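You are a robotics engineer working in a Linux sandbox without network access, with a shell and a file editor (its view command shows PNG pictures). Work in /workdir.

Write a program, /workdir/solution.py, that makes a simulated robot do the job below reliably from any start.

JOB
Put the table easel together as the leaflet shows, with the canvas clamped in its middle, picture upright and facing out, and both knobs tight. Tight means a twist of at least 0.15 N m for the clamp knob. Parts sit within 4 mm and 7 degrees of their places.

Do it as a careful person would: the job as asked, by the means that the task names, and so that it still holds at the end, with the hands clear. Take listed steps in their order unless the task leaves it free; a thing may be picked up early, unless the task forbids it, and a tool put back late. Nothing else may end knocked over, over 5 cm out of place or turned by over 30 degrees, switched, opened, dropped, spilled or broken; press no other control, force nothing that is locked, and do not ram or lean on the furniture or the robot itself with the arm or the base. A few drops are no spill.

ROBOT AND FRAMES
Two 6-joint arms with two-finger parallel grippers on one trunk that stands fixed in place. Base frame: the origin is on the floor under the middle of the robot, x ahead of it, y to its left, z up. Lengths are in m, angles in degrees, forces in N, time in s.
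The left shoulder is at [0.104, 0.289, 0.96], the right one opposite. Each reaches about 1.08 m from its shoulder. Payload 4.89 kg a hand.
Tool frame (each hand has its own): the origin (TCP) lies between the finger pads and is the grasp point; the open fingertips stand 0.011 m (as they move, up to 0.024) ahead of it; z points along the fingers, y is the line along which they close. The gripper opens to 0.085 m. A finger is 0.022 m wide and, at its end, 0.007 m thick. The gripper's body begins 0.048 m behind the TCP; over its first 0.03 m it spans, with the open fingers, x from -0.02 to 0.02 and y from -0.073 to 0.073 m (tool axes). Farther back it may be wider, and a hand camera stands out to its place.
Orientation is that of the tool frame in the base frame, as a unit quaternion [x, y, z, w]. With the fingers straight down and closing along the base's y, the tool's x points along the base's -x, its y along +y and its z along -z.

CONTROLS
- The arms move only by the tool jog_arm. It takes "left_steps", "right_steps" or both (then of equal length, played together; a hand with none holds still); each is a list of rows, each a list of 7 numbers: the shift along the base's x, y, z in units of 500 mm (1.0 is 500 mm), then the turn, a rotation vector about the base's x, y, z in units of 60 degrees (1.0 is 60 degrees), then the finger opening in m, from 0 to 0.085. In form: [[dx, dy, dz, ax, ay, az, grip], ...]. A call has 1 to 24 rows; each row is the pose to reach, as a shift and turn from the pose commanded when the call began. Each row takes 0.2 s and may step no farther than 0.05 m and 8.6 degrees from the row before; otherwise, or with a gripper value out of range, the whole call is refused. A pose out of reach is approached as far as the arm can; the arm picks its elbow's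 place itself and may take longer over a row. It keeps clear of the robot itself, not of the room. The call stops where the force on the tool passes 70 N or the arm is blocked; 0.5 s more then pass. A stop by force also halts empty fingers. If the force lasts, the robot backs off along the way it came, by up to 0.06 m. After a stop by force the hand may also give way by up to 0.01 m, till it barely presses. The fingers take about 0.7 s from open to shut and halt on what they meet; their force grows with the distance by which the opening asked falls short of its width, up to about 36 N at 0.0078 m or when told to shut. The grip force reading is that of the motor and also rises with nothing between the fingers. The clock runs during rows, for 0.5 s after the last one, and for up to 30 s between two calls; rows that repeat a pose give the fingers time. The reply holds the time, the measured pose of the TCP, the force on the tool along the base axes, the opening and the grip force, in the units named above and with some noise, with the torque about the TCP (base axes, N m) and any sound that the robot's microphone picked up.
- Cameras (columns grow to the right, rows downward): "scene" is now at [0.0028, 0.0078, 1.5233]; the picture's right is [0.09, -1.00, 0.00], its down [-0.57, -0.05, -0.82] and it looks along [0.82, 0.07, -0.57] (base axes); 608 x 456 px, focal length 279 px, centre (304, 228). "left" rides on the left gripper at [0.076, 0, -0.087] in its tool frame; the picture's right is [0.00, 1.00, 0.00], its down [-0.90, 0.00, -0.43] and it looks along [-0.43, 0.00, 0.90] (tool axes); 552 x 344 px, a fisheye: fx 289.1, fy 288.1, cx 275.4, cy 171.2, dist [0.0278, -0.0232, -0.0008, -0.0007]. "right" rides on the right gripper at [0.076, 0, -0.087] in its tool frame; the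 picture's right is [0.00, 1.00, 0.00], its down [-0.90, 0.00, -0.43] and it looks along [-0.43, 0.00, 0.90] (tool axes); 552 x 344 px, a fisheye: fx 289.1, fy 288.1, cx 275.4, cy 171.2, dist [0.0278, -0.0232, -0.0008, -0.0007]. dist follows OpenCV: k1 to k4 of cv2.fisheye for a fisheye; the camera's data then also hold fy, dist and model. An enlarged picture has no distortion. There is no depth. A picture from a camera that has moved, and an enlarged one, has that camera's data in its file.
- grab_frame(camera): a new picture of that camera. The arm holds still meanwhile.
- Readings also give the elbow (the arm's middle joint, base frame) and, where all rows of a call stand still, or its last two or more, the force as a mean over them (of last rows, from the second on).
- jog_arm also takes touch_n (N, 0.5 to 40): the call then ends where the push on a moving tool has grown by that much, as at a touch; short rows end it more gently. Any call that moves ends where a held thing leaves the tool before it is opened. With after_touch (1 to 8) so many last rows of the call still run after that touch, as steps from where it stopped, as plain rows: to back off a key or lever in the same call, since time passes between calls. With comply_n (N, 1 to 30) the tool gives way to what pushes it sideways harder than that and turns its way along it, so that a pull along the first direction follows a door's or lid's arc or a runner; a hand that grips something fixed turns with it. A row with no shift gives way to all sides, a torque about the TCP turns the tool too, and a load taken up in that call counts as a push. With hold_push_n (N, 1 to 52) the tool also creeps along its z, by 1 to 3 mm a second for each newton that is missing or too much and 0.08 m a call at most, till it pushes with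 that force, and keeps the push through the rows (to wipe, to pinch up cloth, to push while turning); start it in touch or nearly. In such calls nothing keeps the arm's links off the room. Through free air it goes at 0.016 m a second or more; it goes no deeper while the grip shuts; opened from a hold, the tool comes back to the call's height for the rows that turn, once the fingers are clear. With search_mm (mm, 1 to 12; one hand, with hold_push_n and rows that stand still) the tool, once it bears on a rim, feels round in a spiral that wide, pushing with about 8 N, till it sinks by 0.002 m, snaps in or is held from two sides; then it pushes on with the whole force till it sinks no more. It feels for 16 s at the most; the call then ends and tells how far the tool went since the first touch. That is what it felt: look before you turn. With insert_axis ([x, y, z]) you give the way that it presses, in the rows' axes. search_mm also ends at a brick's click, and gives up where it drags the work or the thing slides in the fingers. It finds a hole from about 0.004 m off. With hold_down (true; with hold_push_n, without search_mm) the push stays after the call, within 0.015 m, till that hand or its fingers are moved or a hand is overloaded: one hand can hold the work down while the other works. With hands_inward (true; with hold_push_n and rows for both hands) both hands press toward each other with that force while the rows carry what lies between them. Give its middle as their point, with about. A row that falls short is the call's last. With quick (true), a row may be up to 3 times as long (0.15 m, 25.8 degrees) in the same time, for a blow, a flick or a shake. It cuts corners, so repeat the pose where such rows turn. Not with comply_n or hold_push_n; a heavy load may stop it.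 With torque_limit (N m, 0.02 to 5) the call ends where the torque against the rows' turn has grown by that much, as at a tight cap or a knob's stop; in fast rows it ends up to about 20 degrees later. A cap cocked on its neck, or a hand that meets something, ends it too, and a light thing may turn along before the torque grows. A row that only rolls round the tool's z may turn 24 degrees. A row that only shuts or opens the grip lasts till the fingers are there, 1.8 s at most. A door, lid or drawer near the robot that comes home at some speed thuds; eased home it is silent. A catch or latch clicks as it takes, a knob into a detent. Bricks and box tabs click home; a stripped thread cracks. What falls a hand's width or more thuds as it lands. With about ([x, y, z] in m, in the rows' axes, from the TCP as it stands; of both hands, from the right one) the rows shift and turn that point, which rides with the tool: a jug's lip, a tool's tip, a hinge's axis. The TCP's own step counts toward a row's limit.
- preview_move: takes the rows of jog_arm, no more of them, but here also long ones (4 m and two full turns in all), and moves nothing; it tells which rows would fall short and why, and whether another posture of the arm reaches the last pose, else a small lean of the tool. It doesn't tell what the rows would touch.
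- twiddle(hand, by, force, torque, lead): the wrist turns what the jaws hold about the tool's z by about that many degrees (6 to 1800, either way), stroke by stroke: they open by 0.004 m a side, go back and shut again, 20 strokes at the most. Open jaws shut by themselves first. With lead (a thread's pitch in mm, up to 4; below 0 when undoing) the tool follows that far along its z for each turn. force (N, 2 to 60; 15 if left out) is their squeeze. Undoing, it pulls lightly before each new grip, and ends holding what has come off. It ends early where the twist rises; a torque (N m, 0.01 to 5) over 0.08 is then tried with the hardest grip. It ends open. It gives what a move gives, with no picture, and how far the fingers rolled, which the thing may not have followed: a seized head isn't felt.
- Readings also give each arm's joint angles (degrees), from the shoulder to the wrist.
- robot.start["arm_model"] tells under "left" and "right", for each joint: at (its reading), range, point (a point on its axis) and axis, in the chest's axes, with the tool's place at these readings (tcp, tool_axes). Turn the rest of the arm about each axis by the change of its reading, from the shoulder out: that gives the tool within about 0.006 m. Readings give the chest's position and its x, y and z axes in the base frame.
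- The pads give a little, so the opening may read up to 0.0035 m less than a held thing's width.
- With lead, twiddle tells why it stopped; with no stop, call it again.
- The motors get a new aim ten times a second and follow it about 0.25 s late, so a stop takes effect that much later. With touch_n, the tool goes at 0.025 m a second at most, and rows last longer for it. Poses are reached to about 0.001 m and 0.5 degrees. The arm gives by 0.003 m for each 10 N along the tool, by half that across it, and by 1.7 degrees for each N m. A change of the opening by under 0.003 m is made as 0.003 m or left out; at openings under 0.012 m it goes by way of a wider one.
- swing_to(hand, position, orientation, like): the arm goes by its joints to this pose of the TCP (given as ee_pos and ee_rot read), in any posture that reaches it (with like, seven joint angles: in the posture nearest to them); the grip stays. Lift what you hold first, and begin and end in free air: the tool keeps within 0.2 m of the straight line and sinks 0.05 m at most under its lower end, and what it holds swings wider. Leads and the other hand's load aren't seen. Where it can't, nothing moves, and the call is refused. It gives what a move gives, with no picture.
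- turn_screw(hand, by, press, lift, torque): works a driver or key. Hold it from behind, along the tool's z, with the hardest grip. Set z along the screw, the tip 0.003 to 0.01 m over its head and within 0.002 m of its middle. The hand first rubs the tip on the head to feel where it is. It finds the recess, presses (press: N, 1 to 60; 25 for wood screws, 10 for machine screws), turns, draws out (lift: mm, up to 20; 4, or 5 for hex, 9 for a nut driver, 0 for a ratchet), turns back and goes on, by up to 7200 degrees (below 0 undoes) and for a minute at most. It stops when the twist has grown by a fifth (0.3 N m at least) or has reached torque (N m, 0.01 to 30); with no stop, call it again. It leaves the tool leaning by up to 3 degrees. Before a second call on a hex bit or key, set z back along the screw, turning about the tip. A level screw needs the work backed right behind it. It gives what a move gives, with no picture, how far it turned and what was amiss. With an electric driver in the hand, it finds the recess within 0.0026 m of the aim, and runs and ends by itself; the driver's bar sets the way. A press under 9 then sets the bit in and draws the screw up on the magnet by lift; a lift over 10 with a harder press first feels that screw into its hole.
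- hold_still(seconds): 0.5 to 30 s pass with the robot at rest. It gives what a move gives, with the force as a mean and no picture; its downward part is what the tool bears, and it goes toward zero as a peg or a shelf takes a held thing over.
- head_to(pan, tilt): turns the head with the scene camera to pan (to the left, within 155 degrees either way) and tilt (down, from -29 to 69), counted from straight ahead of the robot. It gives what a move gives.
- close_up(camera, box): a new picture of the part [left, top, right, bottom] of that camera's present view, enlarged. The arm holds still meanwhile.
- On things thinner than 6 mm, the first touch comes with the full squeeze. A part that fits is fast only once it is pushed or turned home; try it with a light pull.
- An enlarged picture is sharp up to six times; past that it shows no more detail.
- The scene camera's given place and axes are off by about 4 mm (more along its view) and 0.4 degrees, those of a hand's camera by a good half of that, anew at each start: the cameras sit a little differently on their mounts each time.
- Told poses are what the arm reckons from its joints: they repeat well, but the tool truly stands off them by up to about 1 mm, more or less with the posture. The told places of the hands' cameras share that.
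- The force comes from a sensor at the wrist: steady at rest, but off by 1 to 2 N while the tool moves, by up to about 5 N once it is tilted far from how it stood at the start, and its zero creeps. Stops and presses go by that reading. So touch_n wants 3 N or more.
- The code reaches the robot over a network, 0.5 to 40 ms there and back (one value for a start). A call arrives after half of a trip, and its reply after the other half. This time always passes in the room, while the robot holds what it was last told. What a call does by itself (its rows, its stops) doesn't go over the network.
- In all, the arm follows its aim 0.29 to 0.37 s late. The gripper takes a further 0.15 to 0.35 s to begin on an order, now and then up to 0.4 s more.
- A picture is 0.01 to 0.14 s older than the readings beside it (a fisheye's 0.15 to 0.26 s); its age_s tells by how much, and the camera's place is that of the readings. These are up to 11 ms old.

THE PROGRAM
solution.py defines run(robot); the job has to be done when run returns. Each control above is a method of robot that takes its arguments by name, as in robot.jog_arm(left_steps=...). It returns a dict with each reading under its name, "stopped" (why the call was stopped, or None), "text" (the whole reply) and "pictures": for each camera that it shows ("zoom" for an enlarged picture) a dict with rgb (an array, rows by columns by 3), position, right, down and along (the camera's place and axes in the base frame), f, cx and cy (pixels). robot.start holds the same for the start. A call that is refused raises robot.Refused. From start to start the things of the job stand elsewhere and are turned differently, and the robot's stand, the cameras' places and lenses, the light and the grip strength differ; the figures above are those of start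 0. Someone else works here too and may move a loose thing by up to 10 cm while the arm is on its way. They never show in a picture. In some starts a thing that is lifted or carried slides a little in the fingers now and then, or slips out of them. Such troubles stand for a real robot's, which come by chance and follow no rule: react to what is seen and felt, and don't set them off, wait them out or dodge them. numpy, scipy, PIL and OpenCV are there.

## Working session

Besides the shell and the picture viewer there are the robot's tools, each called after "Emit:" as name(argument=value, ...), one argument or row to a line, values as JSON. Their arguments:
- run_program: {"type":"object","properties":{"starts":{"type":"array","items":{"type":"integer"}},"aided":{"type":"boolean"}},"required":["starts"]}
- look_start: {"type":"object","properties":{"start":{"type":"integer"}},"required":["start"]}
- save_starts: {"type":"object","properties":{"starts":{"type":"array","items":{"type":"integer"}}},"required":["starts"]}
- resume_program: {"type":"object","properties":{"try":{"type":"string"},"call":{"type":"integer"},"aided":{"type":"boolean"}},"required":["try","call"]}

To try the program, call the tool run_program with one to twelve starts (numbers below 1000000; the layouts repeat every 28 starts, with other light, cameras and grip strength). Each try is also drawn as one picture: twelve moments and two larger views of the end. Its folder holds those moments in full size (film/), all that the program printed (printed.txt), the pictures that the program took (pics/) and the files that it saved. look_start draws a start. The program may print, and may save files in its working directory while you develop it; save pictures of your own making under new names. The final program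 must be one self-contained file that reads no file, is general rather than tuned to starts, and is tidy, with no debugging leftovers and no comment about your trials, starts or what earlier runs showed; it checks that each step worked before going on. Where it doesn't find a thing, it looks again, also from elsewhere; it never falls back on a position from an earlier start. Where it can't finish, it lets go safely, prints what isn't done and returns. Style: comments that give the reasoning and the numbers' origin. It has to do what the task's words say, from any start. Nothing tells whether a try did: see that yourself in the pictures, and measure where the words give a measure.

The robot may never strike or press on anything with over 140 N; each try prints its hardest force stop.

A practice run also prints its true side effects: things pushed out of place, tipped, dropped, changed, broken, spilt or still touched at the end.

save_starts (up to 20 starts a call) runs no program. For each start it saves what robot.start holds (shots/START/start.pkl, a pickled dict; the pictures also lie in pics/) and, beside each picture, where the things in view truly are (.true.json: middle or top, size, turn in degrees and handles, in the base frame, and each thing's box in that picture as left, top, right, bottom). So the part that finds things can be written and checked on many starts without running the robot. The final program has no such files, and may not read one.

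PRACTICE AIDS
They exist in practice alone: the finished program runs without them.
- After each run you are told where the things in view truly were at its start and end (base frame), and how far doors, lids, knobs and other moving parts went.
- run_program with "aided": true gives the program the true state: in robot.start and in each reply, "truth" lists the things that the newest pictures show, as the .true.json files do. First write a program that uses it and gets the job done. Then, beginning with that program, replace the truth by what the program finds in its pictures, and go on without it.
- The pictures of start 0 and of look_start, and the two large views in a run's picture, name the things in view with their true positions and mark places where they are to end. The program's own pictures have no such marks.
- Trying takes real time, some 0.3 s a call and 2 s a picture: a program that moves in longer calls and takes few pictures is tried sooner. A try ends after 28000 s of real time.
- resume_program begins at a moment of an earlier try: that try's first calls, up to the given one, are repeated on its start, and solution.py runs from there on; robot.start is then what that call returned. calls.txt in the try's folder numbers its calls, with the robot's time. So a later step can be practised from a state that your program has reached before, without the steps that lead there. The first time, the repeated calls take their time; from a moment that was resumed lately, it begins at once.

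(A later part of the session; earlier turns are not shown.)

```bash
cd /workdir/dev; wc -l s*.py; cat s8_easel.py
```

```text
    83 s0_head.py
   145 s1_shape.py
   175 s2_parts.py
    96 s3_arm.py
   271 s4_vision.py
   309 s5_rig.py
   105 s6_survey.py
   263 s6x_find.py
   443 s7_handle.py
   577 s8_easel.py
  2467 total
# ---------------------------------------------------------------------------
# Putting the parts in their places
# ---------------------------------------------------------------------------

ATTEMPTS = 11           # at one step


class Seat:
    """Where a part belongs. It gets there along its own z axis, from above.

    place: gives the part's pose when it is home; mates: the things that it meets on its way;
    rim: how far above home (mm) it first can catch on them; looks: the heights at which it is
    lined up by sight; spots: the points of it (mm) that those pictures are to show, seen about
    along sight; slant: how far it keeps to the front for each mm above the rim; push: the force
    (N) that the easel bears on the way in.
    """

    ways = list(itertools.product(SIDE, (0, 180)))      # hands, and their rolls on the grasps

    def __init__(self, part, place, mates, grasps, rim, looks, spots, sight, push=8, slant=0,
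                 offset=np.eye(4)):
        self.part, self.place, self.mates, self.grasps = part, place, mates, grasps
        self.rim, self.looks, self.spots, self.sight = rim, looks, np.array(spots) * MM, sight
        self.push, self.slant, self.offset = push, slant, offset

    def at(self, height):
        return self.place() @ self.offset @ shift(-self.slant * max(0, height - self.rim - 3), 0, height)

    def height(self):
        """How far the part is above home, in mm."""
        return (inv(self.at(0)) @ self.part.place)[2, 3] / MM

    def is_over(self):
        """Whether the part is on or near its way in."""
        return gap(self.part.place, self.at(self.height()))[0] < 15 * MM and self.height() > -8

    def is_home(self):
        """Whether the part is well within the 4 mm and 7 degrees that the job allows."""
        off = min((inv(self.place()) @ self.part.place @ twin for twin in self.part.kind.twins),
                  key=lambda off: gap(off, np.eye(4))[1])
        middle = self.part.kind.middle
        degrees = angle(off[:3, 2], Z) if self.part.kind.round else gap(off, np.eye(4))[1]
        return np.linalg.norm(apply(off, middle) - middle) < 3 * MM and degrees < 5

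    def fill(self, rig):
        bring(rig, self)
        lower(rig, self)
        hand = self.part.hand
        let_go(rig, self.part)
        look_at_seat(rig, self, hand)
        if not self.is_home():
            raise Setback(f"the {self.part.kind.name} didn't stay in its place")


def usable(rig, seat):
    """For each hand the grasps with which it can bring the part home and leave it."""
    solids, wanted = rig.solids(but=[seat.part]), {hand: [] for hand in SIDE}
    for (hand, roll), grasp in itertools.product(seat.ways, seat.grasps):
        tool = grasp.tool @ turn(Z, roll)
        tools = np.array([seat.at(0) @ tool, seat.at(0) @ tool @ shift(z=-40),
                          seat.at(seat.rim) @ tool, seat.at(seat.looks[0] + 12) @ tool])
        joints = solve_arm(hand, tools)
        if np.isnan(joints).any():
            continue
        fingers = padded(hand_balls(grasp.pinch.width + LET_GO), 0.035)
        finger_room = min(solids.clearance(placed_balls(T, fingers)) for T in tools)
        arm_room = min(solids.clearance(arm_at(hand, q)[1]) for q in joints)
        if finger_room > 0 and arm_room > 2 * MM:
            cost = grasp.cost + strain(joints).max() + max(0, 1 - arm_room / (20 * MM))
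            wanted[hand] += map(Grasp(grasp.pinch, tool, cost).turned, seat.part.kind.twins)
    return {hand: sorted(grasps, key=lambda grasp: grasp.cost) for hand, grasps in wanted.items()}


def turn_to_suit(rig, part, wanted):
    """Of the turns that leave the held part the same, takes the one its grasp was chosen for."""
    best = min(wanted, key=lambda grasp: gap(grasp.tool, part.grasp.tool)[1] + 5 * grasp.cost)
    part.grasp = part.grasp.turned(inv(best.twin))
    part.place = rig.tool(part.hand) @ inv(part.grasp.tool)


def square_up(rig, but=()):
    """Takes the fitted parts to be just in their seats."""
    for thing in rig.easel:
        if thing.seat and thing not in but:
            thing.place = thing.seat.place()


def play_of(rig, part):
    """How far a part of the easel may be from where it would be with everything square."""
    if part.kind is BASE:                   # it has about 1 mm of play in its cleats
        return Doubt(rig.easel, (0.7, 0.7, 0.1), (0.05, 0.05, 0.5))
    if part.kind is UPRIGHT:                # 0.2 mm of play each way in a socket 40 mm deep
        return Doubt([part], 0.4, (0.45, 0.45, 0.8), part.place @ shift(z=SOCKET_DEPTH / 2))
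    return Doubt([part], (1.5, 1.5, 0.7), 0.7)


def views_of(rig, hand, points):
    """Pictures by the other hand, this one and the head, and the doubts of their cameras."""
    views = [rig.snap(camera, points) for camera in (OTHER[hand], hand, "scene")]
    return views, [camera_doubt(view) for view in views]


def look_at_joint(rig, seat):
    """Finds the held part and its mates in the same pictures, so that camera errors cancel."""
    part = seat.part
    views, doubts = views_of(rig, part.hand, np.vstack(
        [cube(spot, 22) for height in (seat.rim, seat.height())
         for spot in apply(seat.at(height), seat.spots)]))
    square_up(rig)
    share = see_held(rig, part, views, seat.mates, [play_of(rig, mate) for mate in seat.mates] + doubts)
    square_up(rig, seat.mates)
    if share < 0.5:
        raise Setback(f"the {part.kind.name} isn't seen in the fingers")


def carry(rig, part, place, pace=4, **options):
    """Moves a held part straight to a pose, allowing for how the tool stands off its aim."""
    return rig.line(part.hand, place @ inv(part.place) @ rig.aim[part.hand], pace, **options)


def line_up(rig, seat):
    part, hand = seat.part, seat.part.hand
    above = seat.at(seat.looks[0] + 12) @ part.grasp.tool
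    make_way(rig, hand, above)
    rig.travel(hand, above)
    for height in seat.looks:
        if carry(rig, part, seat.at(height), touch_n=6):
            raise Setback(f"the {part.kind.name} met something on its way")
        if height == seat.looks[0]:
            spots = np.vstack([apply(seat.at(h), seat.spots) for h in (seat.rim + 1, height)])
            home = solve_arm(hand, seat.at(0) @ part.grasp.tool)
            sight = np.array(seat.sight) * (1, SIDE[hand], 1)
            rig.watch(OTHER[hand], spots, sight, avoid=rig.body(hand, home))
        for _ in range(3):
            look_at_joint(rig, seat)
            distance, degrees = gap(part.place, seat.at(height))
            carry(rig, part, seat.at(height))
            if distance < 4 * MM and degrees < 3:
                break


def feel_in(rig, seat):
    """From the rim, lets the hand feel round for the way in."""
    hand = seat.part.hand
    rig.play(hand, [rig.aim[hand]] * 4, hold_push_n=seat.push, search_mm=3,
             insert_axis=(-seat.at(0)[:3, 2]).tolist())
    rig.aim[hand] = rig.tool(hand)


def grope(rig, seat):
    """From the rim, tries spot after spot with a light touch, each time the likeliest one left.

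    That is for where the hand's own search, which pushes with 8 N, would tip the easel.
    """
    part, spots = seat.part, np.mgrid[-3:3.1:0.2, -3:3.1:0.2].reshape(2, -1).T
    odds, aim = (1 + (spots ** 2).sum(1)) ** -2.0, np.zeros(2)
    for _ in range(10):
        tried = apply(inv(seat.at(0)) @ part.place, seat.spots[0])[:2] / MM
        # The chamfers draw a part in from about 0.7 mm off.
        odds *= 1 - 0.95 * np.exp(-(np.linalg.norm(spots - tried, axis=1) / 0.7) ** 4)
        # The joints' friction makes the part land beside its aim, much the same each time.
        aim = spots[odds.argmax()] - np.clip(tried - aim, -1, 1)
        carry(rig, part, seat.at(seat.rim + 2) @ shift(*aim), rest=1)
        slide(rig, seat, 7, 0.7, 3.5)
        if seat.height() < seat.rim - 3:
            return


def lower(rig, seat):
    part = seat.part
    carry(rig, part, seat.at(seat.rim + 3), 3, touch_n=4, rest=1)
    if slide(rig, seat, min(8, seat.height() - 1), 0.7, 3.5) and seat.height() > seat.rim - 3:
        (feel_in if seat.push >= 8 else grope)(rig, seat)
        if seat.height() > seat.rim - 3:
            raise Setback(f"the {part.kind.name} didn't go in")
    if seat.height() > 6:
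        slide(rig, seat, seat.height() - 4, 5 if seat.push >= 8 else 1.5, seat.push)
    slide(rig, seat, seat.height() + 4, 0.7, min(5, seat.push))
    if abs(seat.height()) > 3:
        raise Setback(f"the {part.kind.name} isn't home")


def slide(rig, seat, mm, pace, force):
    hand = seat.part.hand
    return rig.line(hand, moved(rig.aim[hand], -seat.at(0)[:3, 2] * mm * MM), pace, touch_n=force)


def look_at_seat(rig, seat, hand):
    """Finds how a part sits once the hand has left it."""
    part, things = seat.part, [*seat.mates, seat.part]
    views, doubts = views_of(rig, hand, np.vstack(
        [cube(spot, 30) for spot in apply(seat.place(), [*seat.spots, part.kind.middle])]))
    square_up(rig)
    part.place = seat.place()
    fit(views, things, rig.seen(), [play_of(rig, thing) for thing in things] + doubts)
    if support(views, [part], rig.seen())[0] < 0.5:
        raise Setback(f"the {part.kind.name} isn't seen in its place")


def find_easel(rig):
    """Makes sure that the easel stands as it did, or else finds how it stands now."""
    square_up(rig)
    base, before = rig.easel[0], rig.easel[0].place
    corners = np.vstack([thing.corners() for thing in rig.easel])
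    views = [rig.snap("scene", np.vstack([corners - 0.04, corners + 0.04]))]

    def fit_from(place, mm, degrees):
        base.place = place
        square_up(rig)
        fit(views, rig.easel, rig.seen(),
            [Doubt(rig.easel, (mm, mm, mm / 5), (degrees / 5, degrees / 5, degrees), place)])
        return support(views, rig.easel, rig.seen())[0], base.place

    share, place = fit_from(before, 1.5, 1)
    if share > 0.55 and gap(place, before)[0] < 2.5 * MM and gap(place, before)[1] < 1.5:
        base.place = before
    else:
        fits = [fit_from(before @ turn(Z, yaw), 8, 4) for yaw in (0, -8, 8, -16, 16)]
        base.place = place = max(fits, key=lambda result: result[0])[1]
        square_up(rig)
        views += look_round(rig, apply(place @ BLOCK, (0, 0, 0)), 110)
        if fit_from(place, 2, 1.5)[0] < 0.55:
            base.place = before
    square_up(rig)


def take_stock(rig, seat, start_over):
    """After a setback: backs the part out if it is still held, and else finds out where it is."""
    part = seat.part
    with contextlib.suppress(Setback):
        rig.rest(1.5)                       # fingers that have lost their part need time to shut
    if part.hand:
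        if seat.is_over() and seat.height() < seat.looks[0]:
            slide(rig, seat, seat.height() - seat.looks[0], 3, 8)
        if not start_over or part.kind is CANVAS:       # laid flat, the canvas can't be taken again
            return
        set_down(rig, part)
    if part.place is not None:
        part.place = seat.place() if seat.is_over() and seat.height() < seat.rim else part.rested
    clear_away(rig)
    find_easel(rig)
    guess = part.place
    locate(rig, part, guess)
    if guess is not None and gap(guess, part.place)[0] > 10 * MM:
        # Whatever lay along its way may have been pushed aside.
        trail = np.vstack([placed_balls(between(guess, part.place, share), part.kind.balls)
                           for share in np.linspace(0, 1, 6)])
        for other in [thing for thing in rig.things if thing is not part and thing not in rig.easel]:
            if (other.place is not None
                    and other.kind.solids.clearance(placed_balls(inv(other.place), trail)) < 3 * MM):
                with contextlib.suppress(Setback):      # it is looked for again when it is due
                    locate(rig, other, other.place)


def clear_away(rig):
    for hand in SIDE:
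        if not rig.opening[hand]:
            open_and_leave(rig, hand)
        rig.park(hand)


def bring(rig, seat):
    """Brings the part from wherever it is to just over its seat."""
    square_up(rig)
    wanted = usable(rig, seat)
    fetch(rig, seat.part, wanted)
    turn_to_suit(rig, seat.part, wanted[seat.part.hand])
    line_up(rig, seat)


def put_in(rig, seat):
    """Does one step of the leaflet, afresh after each setback."""
    part = seat.part
    for attempt in range(ATTEMPTS):
        try:
            rig.whim = 0.4 * max(0, attempt - 1)
            if attempt or part.place is None:
                take_stock(rig, seat, start_over=attempt in (4, 8))
            if part.hand or not seat.is_home():
                seat.fill(rig)
            part.seat = seat
            rig.easel.append(part)
            return
        except Setback as setback:
            print(f"Setback: {setback}.")
    raise Setback(f"the {part.kind.name} couldn't be put in")


# ---------------------------------------------------------------------------
# The knobs. No arm reaches over the studs, so the wrist can't roll them on: the
# hand comes from the front and swings about the stud, stroke by stroke.
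# ---------------------------------------------------------------------------

THREAD_START = 6.8      # so far over the rail (mm) a knob that is slipped on meets the thread
THREAD_TURNS = 6        # from there to the rail
PITCH = 1               # mm
# The twist on a knob that turns freely reads up to 0.13 N m. Once the knob bears, it grows by
# 0.011 N m a degree. Twice the 0.15 N m asked allows for the sensor, and is yet under what would
# make the pads slip round the knob and wrench the easel out of its cleats.
TIGHT = 0.3
SHORTEST_STROKE, LAST_STROKES = 60, 240     # degrees; over the last ones the twist is watched
# Whenever a hand is at work on the easel, the pegs creep out under the ledge, by up to 0.4 mm
# a stroke. They are pressed home after each of these rounds of strokes, before they are 4 mm out.
ROUNDS = (4, 7, 7, 7, 7, 7, 7)


class Stud(Seat):
    """A knob's seat. Heights count from the start of the thread."""

    ways = [("left", 0)]        # that arm reaches farther round; from below, its camera sees the hole
    to_go, twists = 0, ()       # degrees that are left to turn; the greatest twist of each stroke

    def is_tight(self):
        """Pads that slip at less than TIGHT must show two thirds of it three times."""
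        twists = np.array(self.twists)
        return (twists > 0.9 * TIGHT).any() or (twists > 2 / 3 * TIGHT).sum() >= 3

    def is_home(self):
        return self.is_tight() and super().is_home()

    def fill(self, rig):
        knob, hand = self.part, self.ways[0][0]
        if knob.hand or not self.is_over() or self.height() > self.rim - 3:
            bring(rig, self)
            rig.park(OTHER[hand])
            first = max(-55, sweep(rig, self, hand, knob.grasp.tool)[0])
            lower(rig, self)
            # The first stroke is made while the hand still holds the knob square to the stud.
            swing(rig, hand, self.place(), first, first / 360 * PITCH)
            self.to_go, self.twists = THREAD_TURNS * 360 + first, ()
            let_go(rig, knob)
        for strokes in ROUNDS:
            if not self.is_tight():
                screw_down(rig, self, hand, strokes)
            if self.is_tight():
                break
            press_pegs(rig)
        look_at_seat(rig, self, hand)
        if not self.is_home():
            raise Setback("a knob didn't get tight on the rail")


def sweep(rig, seat, hand, tool):
    """Between which turns about the stud (degrees) the hand is free with this grasp."""
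    square_up(rig, but=seat.mates[:1])      # the rail lies on that upright
    solids = rig.solids(but=[seat.part])
    balls = padded(hand_balls(KNOB.pinches[0].width + LET_GO), 0.07)    # a swinging wrist cuts corners

    def free(yaw):
        at = seat.place() @ shift(z=2) @ turn(Z, yaw) @ tool      # no corner is cut downward
        q, drawn_back = solve_arm(hand, np.array([at, at @ shift(z=-40)]))
        return (strain(q) < 0.6 and strain(drawn_back) < 1.5
                and solids.clearance(placed_balls(at, balls)) > 0
                and solids.clearance(arm_at(hand, q)[1]) > 10 * MM)
    return [way * max(itertools.takewhile(lambda far: free(way * far), range(0, 95, 5)), default=0)
            for way in (-1, 1)]


def swing(rig, hand, axis, degrees, mm):
    """Turns the tool about the z axis of a pose while it moves so far along it."""
    shares = np.linspace(0, 1, int(abs(degrees) / 8.4) + 2)
    return rig.play(hand, [axis @ turn(Z, degrees * share) @ shift(z=mm * share) @ inv(axis)
                           @ rig.aim[hand] for share in [*shares[1:], 1]])


def height_on_stud(rig, seat, hand):
    """How far over the rail the knob is seen, in mm."""
    knob = seat.part
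    view, things = rig.snap(hand, cube(knob.middle(), 35)), [*seat.mates, knob]
    before = view.place
    fit([view], things, rig.seen(),
        [Doubt([view], 1, 0.1), Doubt([knob], (0.3, 0.3, 1.5), (1, 1, 0.01), knob.place)])
    if support([view], things, rig.seen())[0] < 0.7 or gap(view.place, before)[0] > 4.5 * MM:
        raise Setback("the easel has moved under the hand")
    return (inv(seat.place()) @ knob.place)[2, 3] / MM


def stroke(rig, seat, hand, degrees):
    """Takes the knob, turns it on by so much or till it is tight, and lets go. Returns the turn."""
    axis, opening, turned = seat.place(), rig.opening[hand], 0

    def twist_read():
        lever = (rig.tool(hand) - axis)[:3, 3]
        return (rig.reading[hand + "_ft_torque"] + np.cross(lever, rig.force(hand))) @ axis[:3, 2]

    twists = [twist_read()]
    rig.set_fingers(hand, 0)
    if abs(rig.width(hand) - KNOB.pinches[0].width) > 4 * MM:
        raise Setback("a knob isn't on its stud")
    while turned < degrees - 1 and twists[-1] - twists[0] < TIGHT:
        step = min(degrees - turned, max(7.5, seat.to_go - LAST_STROKES))
        if swing(rig, hand, axis, -step, -np.clip(seat.to_go, 0, step) / 360 * PITCH):
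            raise Setback("a knob slipped out of the fingers")
        turned, seat.to_go = turned + step, seat.to_go - step
        twists.append(twist_read())
    # The sensor's zero changes with the hand's pose, so it is read again, unloaded.
    rig.set_fingers(hand, opening)
    seat.twists += (max(twists) - max(twists[0], twist_read()),)
    return turned


def screw_down(rig, seat, hand, strokes):
    """Gives a knob that is on its stud so many strokes, or as many as make it tight."""
    knob, axis, yaw = seat.part, seat.place(), 0
    grasp, (low, high) = max(((grasp, sweep(rig, seat, hand, grasp.tool)) for grasp in seat.grasps),
                             key=lambda option: np.ptp(option[1]) - 50 * option[0].cost)
    if high - low < SHORTEST_STROKE / 2:
        raise Setback("there is no room to turn a knob")

    def reckoned():
        return axis @ shift(z=max(0, seat.to_go / 360 * PITCH))

    def swing_open(degrees):
        if swing(rig, hand, axis, degrees, 0):
            raise Setback("the open hand was stopped at a knob")

    knob.place = reckoned()
    rig.ready_fingers(hand, grasp.pinch.width + LET_GO)
    rig.travel(hand, knob.place @ grasp.tool @ shift(z=-40))
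    rig.glide(hand, knob.place @ grasp.tool, 5)
    for _ in range(strokes):
        span = min(max(seat.to_go, SHORTEST_STROKE), high - low)
        start = np.clip(span / 2, low + span, high)
        swing_open(start - yaw)
        yaw = start - stroke(rig, seat, hand, span)
        if seat.is_tight():
            break
    swing_open(-yaw)
    knob.place = reckoned()
    rig.glide(hand, rig.aim[hand] @ shift(z=-40), 8)
    # A thread may catch late, and pads may slip. One picture tells the height to about 1.5 mm.
    seat.to_go = max(seat.to_go, (height_on_stud(rig, seat, hand) - 1.6) / PITCH * 360)


def press_pegs(rig, hand="left"):
    """Pushes both pegs home with an edge of the shut fingertips, which pass under the ledge."""
    rig.ready_fingers(hand, 0)
    for peg in (thing for thing in rig.easel if thing.kind is PEG):
        clear, near, past = (peg.seat.place() @ frame((PEG_HEAD + out) * MM * Z, leaning(105), Y)
                             @ pose((11 * MM, 0, -fingertip(0))) for out in (30, 9, -6))
        make_way(rig, hand, clear)
        rig.travel(hand, clear)
        rig.glide(hand, near, 5, touch_n=5, rest=1)
        rig.line(hand, past, 0.7, touch_n=5)        # a peg slides at 2 N; over 6 N tips the easel
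        rig.glide(hand, clear, 10)


def pegs_are_home(rig, hand="right"):
    """Looks at the pegs from the side, and at the base, which a knob's twist turns in its cleats."""
    square_up(rig)
    base, pegs = rig.easel[0], [thing for thing in rig.easel if thing.kind is PEG]
    heads = np.vstack([apply(peg.place, cube(PEG_HEAD / 2 * MM * Z, 6)) for peg in pegs])
    rig.park(OTHER[hand])
    rig.watch(hand, heads, (0.4, 0.9, 0), (0.22, 0.27))
    views, doubts = views_of(rig, hand, cube(apply(base.place @ BLOCK, (0, 0, 0)), (50, 90, 60)))
    fit(views, [base, *pegs], rig.seen(),
        [Doubt(rig.easel, (1.5, 1.5, 0.1), (0.05, 0.05, 1.5)),
         *(Doubt([peg], (0.5, 0.5, 3), (0.7, 0.7, 0.01), peg.place) for peg in pegs), *doubts])
    return all(peg.seat.is_home() for peg in pegs) and support(views, pegs, rig.seen())[0] > 0.5


def settle_pegs(rig):
    for _ in range(4):
        with contextlib.suppress(Setback):
            press_pegs(rig)
            if pegs_are_home(rig):
                return
    raise Setback("the pegs have crept out and can't be pressed home")


# ---------------------------------------------------------------------------
# The job
# ---------------------------------------------------------------------------

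def leaning(degrees, yaw=0):
    """The direction toward the easel's back, tipped down and then turned to the left."""
    return (turn(Z, yaw) @ turn(Y, degrees))[:3, 0]


def seats(rig):
    """The leaflet's steps 2 to 9. Its step 1, the base, lies ready between its cleats."""
    uprights, pegs, knobs = ([t for t in rig.things if t.kind is kind] for kind in (UPRIGHT, PEG, KNOB))
    base, ledge, canvas, clamp, rail, cup = (next(t for t in rig.things if t.kind is kind)
                                             for kind in (BASE, LEDGE, CANVAS, CLAMP, RAIL, CUP))
    both = [(0, -SPAN, 0), (0, SPAN, 0)]

    def across(height):
        """Midway between the uprights, so high above their feet."""
        right, left = (upright.place @ shift(z=height) for upright in uprights)
        return frame((right + left)[:3, 3] / 2, (right + left)[:3, 2], (left - right)[:3, 3])

    def from_front(pinch, bite):
        """Grasps by a bar's thickness, in its middle."""
        spot = pinch.at[:3, 3] / MM - (pinch.size[0] / 2 / MM, 0, 0)
        return [grasp_at(pinch, spot, X, Z, bite)]

    for upright, y in zip(uprights, (-SPAN, SPAN)):
        yield Seat(upright, lambda y=y: base.place @ BLOCK @ shift(0, y, -SOCKET_DEPTH), [base],
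                   [grasp_at(UPRIGHT.pinches[0], (0, 0, 115), leaning(lean), Y, 9, lean / 50)
                    for lean in (15, 25)],
                   SOCKET_DEPTH, [SOCKET_DEPTH + 13], [(0, 0, 0)], (0.6, 0.6, -0.55))
    for peg, upright in zip(pegs, uprights):
        yield Seat(peg, lambda upright=upright: upright.place @ shift(-7, 0, PEG_HOLE) @ ALONG_HOLE,
                   [base, upright],
                   [grasp_at(PEG.pinches[0], (0, 0, 12), leaning(90 + lean), Y, 5, lean / 50)
                    for lean in (15, 25, 35)],
                   PEG_PIN, [PEG_PIN + 8], [(0, 0, -PEG_PIN), (0, 0, 0)], (0.45, 0.8, -0.4), push=3.5)
    ledge_height, from_side = PEG_HOLE + 7, (0.6, 0.75, -0.25)
    rim = UPRIGHT_LENGTH - ledge_height
    yield Seat(ledge, lambda: across(ledge_height), uprights, from_front(LEDGE.pinches[1], 16),
               rim, [rim + 36, rim + 11], both, from_side)
    # Beside an upright, 14 mm of the canvas are free for the fingers. Where the arms don't reach
    # that far back, the canvas is stood on the ledge more upright and settles back by itself.
    by_edge = [grasp_at(CANVAS.pinches[0], (0, 80 * side, z), leaning(lean, -90 * side), X, bite, cost)
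               for side in (1, -1) for z, cost in ((65, 0), (40, 0.2))
               for lean, bite in ((20, 9), (35, 7), (50, 5))]
    for tilt in (0, 5, 10):
        seat = Seat(canvas, lambda: across(ledge_height + BAR) @ shift(-15.3), [ledge, *uprights], by_edge,
                    7, [7 + 15], [(0, -80, 0), (0, 80, 0), (0, 0, 60)], (0.9, 0.3, -0.4), slant=1,
                    offset=shift(-8) @ turn(Y, -tilt) @ shift(8))
        if any(grasp.cost < 0.6 for grasp in usable(rig, seat)["left"]):
            break
    yield seat
    clamp_height = ledge_height + BAR + CANVAS_HEIGHT
    rim = UPRIGHT_LENGTH - clamp_height
    yield Seat(clamp, lambda: across(clamp_height), uprights, from_front(CLAMP.pinches[1], 8),
               rim, [rim + 36, rim + 11], both, from_side)
    rim = STUD_END - UPRIGHT_LENGTH
    yield Seat(rail, lambda: across(UPRIGHT_LENGTH), uprights, from_front(RAIL.pinches[1], 18),
               rim, [rim + 10], both, from_side)
    rim -= RAIL_THICKNESS + THREAD_START
    for knob, upright in zip(knobs, uprights):
        yield Stud(knob, lambda upright=upright: upright.place @ shift(z=UPRIGHT_LENGTH + RAIL_THICKNESS),
                   [upright, rail],
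                   [grasp_at(KNOB.pinches[0], (0, 0, 16), leaning(lean), Y, 8, lean / 100)
                    for lean in (8, 20, 35)],
                   rim, [rim + 6], [(0, 0, 0)], (0.15, 1, 0), push=3, offset=shift(z=THREAD_START))
    yield Seat(cup, lambda: base.place @ CUP_RECESS @ shift(z=-RECESS_DEPTH), [base],
               [grasp_at(CUP.pinches[0], (0, 0, 28), leaning(lean), Y, 8, (90 - lean) / 100)
                for lean in (90, 70, 50, 35)],
               RECESS_DEPTH - 3, [RECESS_DEPTH + 12], [(0, 0, 0)], (0.5, 0.7, -0.5))


def survey(rig):
    """Finds the board, the parts in its holders and the four that lie loose."""
    for attempt in range(3):
        try:
            find_board(rig)
            views = calibrate(rig)
            break
        except Setback:
            if attempt == 2:
                raise
    for kind in (CLAMP, CUP, KNOB, KNOB):
        rig.things.append(Thing(kind))
        with contextlib.suppress(Setback):              # it is looked for again when it is due
            locate(rig, rig.things[-1], views=views)


def run(robot):
    rig = Rig(robot)
    try:
        survey(rig)
        for seat in seats(rig):
            put_in(rig, seat)
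            if seat.part.kind in (RAIL, KNOB):
                settle_pegs(rig)
        print("The easel is put together, and both knobs are tight.")
    except (Setback, robot.Refused) as trouble:
        left = ", ".join(thing.kind.name for thing in rig.things if thing not in rig.easel)
        print(f"Not finished: {trouble}. Still to be fitted: {left or 'all parts'}.")
    with contextlib.suppress(Setback, robot.Refused):
        for thing in rig.things:
            if thing.hand:
                set_down(rig, thing)
        if rig.things:
            clear_away(rig)
```

```bash
cd /workdir/dev; cat t3.py t5.py dbg.py; ls ../runs | tail -12; grep -h "stroke" ../runs/034_start104/log.txt | tail -22 | cut -c1-220
```

```text
def loose_from_truth(rig, truth):
    out={}
    for t in truth:
        k={'canvas clamp':CLAMP,'clamp knob':KNOB,'rinsing cup':CUP}.get(t['name'])
        if k: out.setdefault(k,[]).append(t)
    return out
def wrap(name,after):
    f=globals()[name]
    def g(*a,**k):
        t=_time.process_time(); r=f(*a,**k); after(r,_time.process_time()-t,*a); return r
    globals()[name]=g
_cur=[None]
def where(seat):
    p=seat.part; h=p.hand; rig=_rig[0]
    return f"{rel(p.place,seat.place())} F{rig.force(h)@seat.place()[:3,:3] if h else ''} T{np.array(rig.reading[h+'_ft_torque'])@seat.place()[:3,:3] if h else ''}"
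wrap('usable',lambda r,t,rig,seat:(_cur.__setitem__(0,seat),log('== usable',seat.part.kind.name,{h:[float(round(g.cost,2)) for g in r[h][::len(seat.part.kind.twins)]][:8] for h in r},f'{t:.1f}s')))
wrap('any_hold',lambda r,t,rig,part:log('any_hold',r[2],round(r[0].pinch.width,3),r[0].opening,rel(part.place@r[0].entry),r[1],'skew',round(gap(r[0].tool,r[0].entry)[1]),f'{t:.1f}s'))
wrap('choose_pick',lambda r,t,rig,part,w,n:(r or part in rig.things) and log('pick',r and (r[2],round(r[0].pinch.width,3),rel(r[0].tool,np.eye(4)),r[1],'skew',round(gap(r[0].tool,r[0].entry)[1]),'passes',len(r[3])),f'{t:.1f}s'))
wrap('take',lambda r,t,rig,hand,part,g:log('take',r,hand,rig.reading[hand+'_grip_width'],rig.reading[hand+'_grasp_force'],rel(part.grasp.tool,g.tool) if r else ''))
wrap('see_held',lambda r,t,rig,part,views,*a:log('see_held',round(r,2),[tuple(np.round(support([v],[part],rig.seen()),2).tolist()) for v in views],'grasp',rel(part.grasp.tool,np.eye(4))))
wrap('see_lying',lambda r,t,rig,hand,part,*a:log('see_lying',r,rel(part.place)))
wrap('look_at_joint',lambda r,t,rig,seat:log('  joint',where(seat),[rel(m.place,rig.things[0].place@BLOCK) for m in seat.mates if m.kind is UPRIGHT]))
wrap('carry',lambda r,t,*a:log('  carry',where(_cur[0])))
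wrap('slide',lambda r,t,*a:log('  slide',where(_cur[0])))
wrap('feel_in',lambda r,t,*a:log('  feel',where(_cur[0]),[l for l in _rig[0].reading['text'].split('\n') if not l.startswith(('left_','right_','chest','head','time'))]))
wrap('grope',lambda r,t,*a:log('  groped'))
wrap('hand_over',lambda r,t,rig,part,g,place:log('handed to',part.hand,rel(place)))
_play=Rig.play
def play(self,hand,poses,**o):
    r=_play(self,hand,poses,**o)
    for l in self.reading['text'].split('\n'):
        if any(w in l for w in('leant','sound','heard','click','thud','crack','touch')) and 'first touch' not in l: log('NOTE',l)
    return r
Rig.play=play
def from_truth(name,centre,yaw,tilt):
    k={'canvas clamp':CLAMP,'clamp knob':KNOB,'rinsing cup':CUP}[name]
    return Thing(k,pose(centre)@turn(Z,yaw+90)@turn(Y,tilt)@pose(-k.middle))
wrap('sweep',lambda r,t,*a:log('  sweep',r))
wrap('height_on_stud',lambda r,t,rig,seat,h:log('  on stud',round(r,2),'to_go',round(seat.to_go)))
_tw=[]
def _twr(rig,hand,axis):
    return round(float((rig.reading[hand+'_ft_torque']+np.cross((rig.tool(hand)-axis)[:3,3],rig.force(hand)))@axis[:3,2]),2)
def _sw(r,t,rig,hand,axis,deg,mm): _tw.append((_twr(rig,hand,axis),rig.force(hand)@axis[:3,:3]))
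wrap('swing',_sw)
_stroke=stroke
def stroke(rig,seat,hand,degrees):
    axis=seat.place(); z=_twr(rig,hand,axis); F=rig.force(hand)@axis[:3,:3]; _tw.clear()
    try: return _stroke(rig,seat,hand,degrees)
    finally: log('  stroke',round(degrees),'to_go',round(seat.to_go),'tw',seat.twists and round(seat.twists[-1],2),[round(t-z,2) for t,_ in _tw],'un',round(_twr(rig,hand,axis)-z,2),_tw and (_tw[-1][1]-F).round(1))
_k=[0]
def _pi(r,t,rig,seat):
    log('DONE',seat.part.kind.name,f'cpu {t:.0f}')
    if SAVE: save_state(rig,f'state{_k[0]}.pkl')
    _k[0]+=1
wrap('put_in',_pi)
wrap('survey',lambda r,t,rig:save_state(rig))
wrap('set_down',lambda r,t,rig,p,*a:log('set_down',rel(p.place)))
wrap('press_pegs',lambda r,t,*a:log('pressed pegs'))
wrap('pegs_are_home',lambda r,t,rig:log('pegs home',r,[rel(p.place,p.seat.place()) for p in rig.easel if p.kind is PEG],'base',rel(rig.easel[0].place)))
_fe=find_easel; _sup=support
def find_easel(rig):
    global support
    def support(*a):
        r=_sup(*a); log('   easel support',round(r[0],2),r[1],rel(rig.easel[0].place)); return r
    try: _fe(rig)
    finally: support=_sup
    log('find_easel',rel(rig.easel[0].place))
_plan=Rig.plan
def plan(self,hand,start,end,slack):
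    t=_time.process_time(); r=_plan(self,hand,start,end,slack)
    if r is None: log('NOPLAN',hand,slack,f'{_time.process_time()-t:.0f}s')
    return r
Rig.plan=plan
# ---- development only ----
import time as _time, pickle as _pickle
from PIL import Image as _Image
np.set_printoptions(suppress=True, precision=2, linewidth=200)
_n=[0]; _rig=[None]; SAVE=True; TOFILE=__name__!='solution'
def log(*a):
    r=_rig[0]
    line=f"[{r.reading['time'] if r else 0:.0f}s c{getattr(r,'calls',0)}] "+' '.join(map(str,a))
    if TOFILE: open('log.txt','a').write(line+'\n')
    else: print(line,flush=True)
def rel(T,B=None):
    B=_rig[0].board.place if B is None else B
    D=inv(B)@T; return f"{(D[:3,3]*1000).round(2)} r{Rotation.from_matrix(D[:3,:3]).as_rotvec(degrees=True).round(2)}"
def overlay(view,things,world):
    im=np.ascontiguousarray((255*(view.rgb/255)**0.8).astype(np.uint8))
    for t in things:
        p,_=t.kind.shape.edges(apply(inv(t.place),view.place[:3,3])); p=apply(t.place,p)[::2]
        for u in view.project(p[view.shows(p,world)])[0]: im[int(round(u[1])),int(round(u[0]))]=(0,255,0) if not t.hand else (0,255,255)
    return im
_fit=fit
def fit(views,things,world,doubts):
    _fit(views,things,world,doubts)
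    if SAVE:
        for v in views:
            if not hasattr(v,'tag'): v.tag='x'
            _Image.fromarray(overlay(v,things,world)).save(f'v{v.tag}.jpg',quality=92)
_snap=Rig.snap
def snap(self,camera,points):
    v=_snap(self,camera,points); _n[0]+=1; v.tag=f'{_n[0]:03d}_{camera}_c{self.calls}'; return v
Rig.snap=snap
class _Robot:
    def __init__(s,robot,rig): s._r=robot; s._rig=rig; s.start=robot.start; s.Refused=robot.Refused
    def __getattr__(s,name):
        f=getattr(s._r,name)
        def g(**kw):
            t=_time.time(); r=f(**kw); s._rig.calls+=1; s._rig.spent[name]=s._rig.spent.get(name,0)+_time.time()-t
            if 'truth' in r:
                s._rig.truth=r['truth']; s._rig.truths.append(r['truth'])
            if r.get('stopped'): log('STOP',name,r['stopped'][:160])
            for k in r:
                if 'sound' in k or 'hear' in k: log('SOUND',k,r[k])
            return r
        return g
_init=Rig.__init__
def init(self,robot):
    self.calls=0; self.spent={}; self.truths=[]; self.truth=robot.start.get('truth',[]); _rig[0]=self; _init(self,_Robot(robot,self))
Rig.__init__=init
def save_state(rig,name='state.pkl'):
    st=dict(board=rig.board.place,correction=rig.correction,mount=rig.mount,head=rig.head,opening=rig.opening,aim=rig.aim,calls=rig.calls,
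        lenses={c:{k:(v if k!='rgb' else np.zeros(v.shape,np.uint8)) for k,v in l.items()} for c,l in rig.lenses.items()},
        things=[(t.kind.name,t.place,t.hand,None if not t.hand else (t.grasp.tool,t.kind.pinches.index(t.grasp.pinch)),0) for t in rig.things])
    _pickle.dump(st,open(name,'wb')); log('saved',name)
def load_state(robot,path):
    st=_pickle.load(open(path,'rb')); robot.start['pictures']=st['lenses']; rig=Rig(robot); rig.searching=False
    for k in('correction','mount','head','opening','aim','calls'): setattr(rig,k,st[k])
    rig.board.place=st['board']; K={k.name:k for k in(BASE,UPRIGHT,PEG,LEDGE,CANVAS,CLAMP,RAIL,KNOB,CUP)}
    for n,p,h,g,f in st['things']:
        t=Thing(K[n],p); t.hand=h; pass
        if h: t.grasp=Grasp(t.kind.pinches[g[1]],g[0])
        rig.things.append(t)
    rig.easel=rig.things[:1]
    return rig
def mark_seated(rig,kinds):
    rig.easel=rig.things[:1]; out=[]; u=globals()['usable']; globals()['usable']=lambda *a:{'left':[Grasp(CANVAS.pinches[0],np.eye(4))]}
    for seat in seats(rig):
        out.append(seat)
        if seat.part.kind in kinds: seat.part.seat=seat; rig.easel.append(seat.part)
    globals()['usable']=u
    return out
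def record(rig,name,views,extra=None):
    if not SAVE: return
    st=dict(reading={k:v for k,v in rig.reading.items() if k not in('pictures','truth')},board=rig.board.place,extra=extra,
        things=[(t.kind.name,t.place,t.hand,None if not t.hand else (t.grasp.tool,t.kind.pinches.index(t.grasp.pinch)),0) for t in rig.things],
        views=[dict({k:v for k,v in vars(w).items() if k not in('rgb','tones')},png=cv2.imencode('.png',w.rgb.astype(np.uint8))[1]) for w in views])
    _pickle.dump(st,open(f'r{views[0].tag[:3]}_{name}.pkl','wb'))
def replay(path):
    import glob,os
    st=_pickle.load(open(path,'rb')); pics=sorted(glob.glob(os.path.dirname(path)+'/pics/*_zoom.png'))
    rig=Rig.__new__(Rig); _rig[0]=rig; rig.reading=st['reading']; rig.board=Thing(BOARD,st['board']); rig.room=Thing(ROOM); rig.things=[]
    K={k.name:k for k in(BASE,UPRIGHT,PEG,LEDGE,CANVAS,CLAMP,RAIL,KNOB,CUP)}
    for n,p,h,g,f in st['things']:
        t=Thing(K[n],p); t.hand=h; pass
        if h: t.grasp=Grasp(t.kind.pinches[g[1]],g[0])
        rig.things.append(t)
    views=[]
    for d in st['views']:
        P=d['place']; v=View(d['camera'],dict(rgb=cv2.imdecode(d['png'],1),position=P[:3,3],right=P[:3,0],down=P[:3,1],along=P[:3,2],f=d['focal'],cx=d['centre'][0]+.5,cy=d['centre'][1]+.5),np.eye(4),d['robot_balls']); v.tag=d['tag']; views.append(v)
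    return rig,views,st['extra']
_fit2=fit
def fit(views,things,world,doubts):
    if SAVE and hasattr(views[0],'tag') and not hasattr(views[0],'recorded'):
        views[0].recorded=True; record(_rig[0],things[0].kind.name.replace(' ','_'),views,[_rig[0].things.index(t) for t in things if t in _rig[0].things])
    _fit2(views,things,world,doubts)
031_start96
031_start99
032_start92
033_start92
034_start101
034_start102
034_start103
034_start104
034_start106
034_start107
034_start86
034_start92
[1281s c596]   stroke 100 to_go 5 tw 0.01 [0.01, -0.02, -0.11, -0.17, -0.29, -0.33, -0.41, -0.47, -0.54, -0.55, -0.49, -0.56, -0.51, -0.52] un -0.61 [-3.4  0.7  0.1]
[1296s c607]   stroke 60 to_go -55 tw 0.0 [-0.01, -0.06, -0.14, -0.21, -0.27, -0.32, -0.32, -0.35] un -0.49 [-2.7 -0.3 -0.7]
[1311s c618]   stroke 60 to_go -115 tw 0.18 [-0.07, 0.15, 0.15, 0.09, 0.12, 0.14, 0.14, 0.17] un -0.46 [-3.5  0.2 -1. ]
[1318s c623]   stroke 60 to_go -130 tw 0.47 [0.2, 0.47] un -0.11 [-2.  -0.6  1.6]
[1450s c685]   stroke 130 to_go 1975 tw 0.0 [-0.4] un -0.46 [-5.5  0.3 -0.2]
[1460s c689]   stroke 130 to_go 1845 tw 0.0 [-0.46] un -0.48 [-5.2  1.3  0.2]
[1471s c693]   stroke 130 to_go 1715 tw 0.0 [-0.43] un -0.45 [-5.2  0.8  0.3]
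[1482s c697]   stroke 130 to_go 1585 tw 0.0 [-0.37] un -0.39 [-4.8  0.8  0.9]
[1532s c720]   stroke 130 to_go 1455 tw 0.0 [-0.4] un -0.41 [-6.1 -0.2  0.2]
[1543s c724]   stroke 130 to_go 1325 tw 0.0 [-0.4] un -0.42 [-4.9 -0.1  1.5]
[1554s c728]   stroke 130 to_go 1195 tw 0.0 [-0.38] un -0.38 [-5.2  0.   0. ]
[1565s c732]   stroke 130 to_go 1065 tw 0.0 [-0.37] un -0.4 [-4.6  0.1  0.3]
[1576s c736]   stroke 130 to_go 935 tw 0.0 [-0.4] un -0.45 [-5.1  0.   0.1]
[1587s c740]   stroke 130 to_go 805 tw 0.0 [-0.45] un -0.45 [-4.4  0.2  0.2]
[1600s c744]   stroke 130 to_go 675 tw 0.0 [-0.44] un -0.54 [-5.8  0.6  0.3]
[1650s c767]   stroke 130 to_go 545 tw 0.0 [-0.4] un -0.42 [-4.2 -1.1 -0.1]
[1662s c771]   stroke 130 to_go 415 tw 0.0 [-0.43] un -0.37 [-4.6 -0.4  0.1]
[1673s c775]   stroke 130 to_go 285 tw 0.0 [-0.37] un -0.41 [-5.   0.1  0.3]
[1695s c791]   stroke 130 to_go 155 tw 0.0 [-0.23, -0.31, -0.44, -0.4, -0.49, -0.54, -0.56, -0.59, -0.56, -0.56, -0.45, -0.41, -0.41] un -0.46 [-4.4 -0.3  0.1]
[1724s c812]   stroke 130 to_go 25 tw 0.07 [0.05, 0.07, 0.04, -0.01, -0.11, -0.15, -0.25, -0.35, -0.4, -0.5, -0.47, -0.54, -0.51, -0.56, -0.52, -0.39, -0.45, -0.38] un -0.43 [-5.  -0.7  0.1]
[1740s c823]   stroke 60 to_go -35 tw 0.04 [0.03, -0.01, 0.04, -0.07, -0.23, -0.24, -0.21, -0.14] un -0.5 [-2.3 -2.  -0.2]
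[1755s c834]   stroke 60 to_go -95 tw 0.29 [0.01, 0.08, 0.1, 0.29, 0.19, 0.17, 0.06, 0.07] un -0.53 [-4.   1.7  0.8]
```

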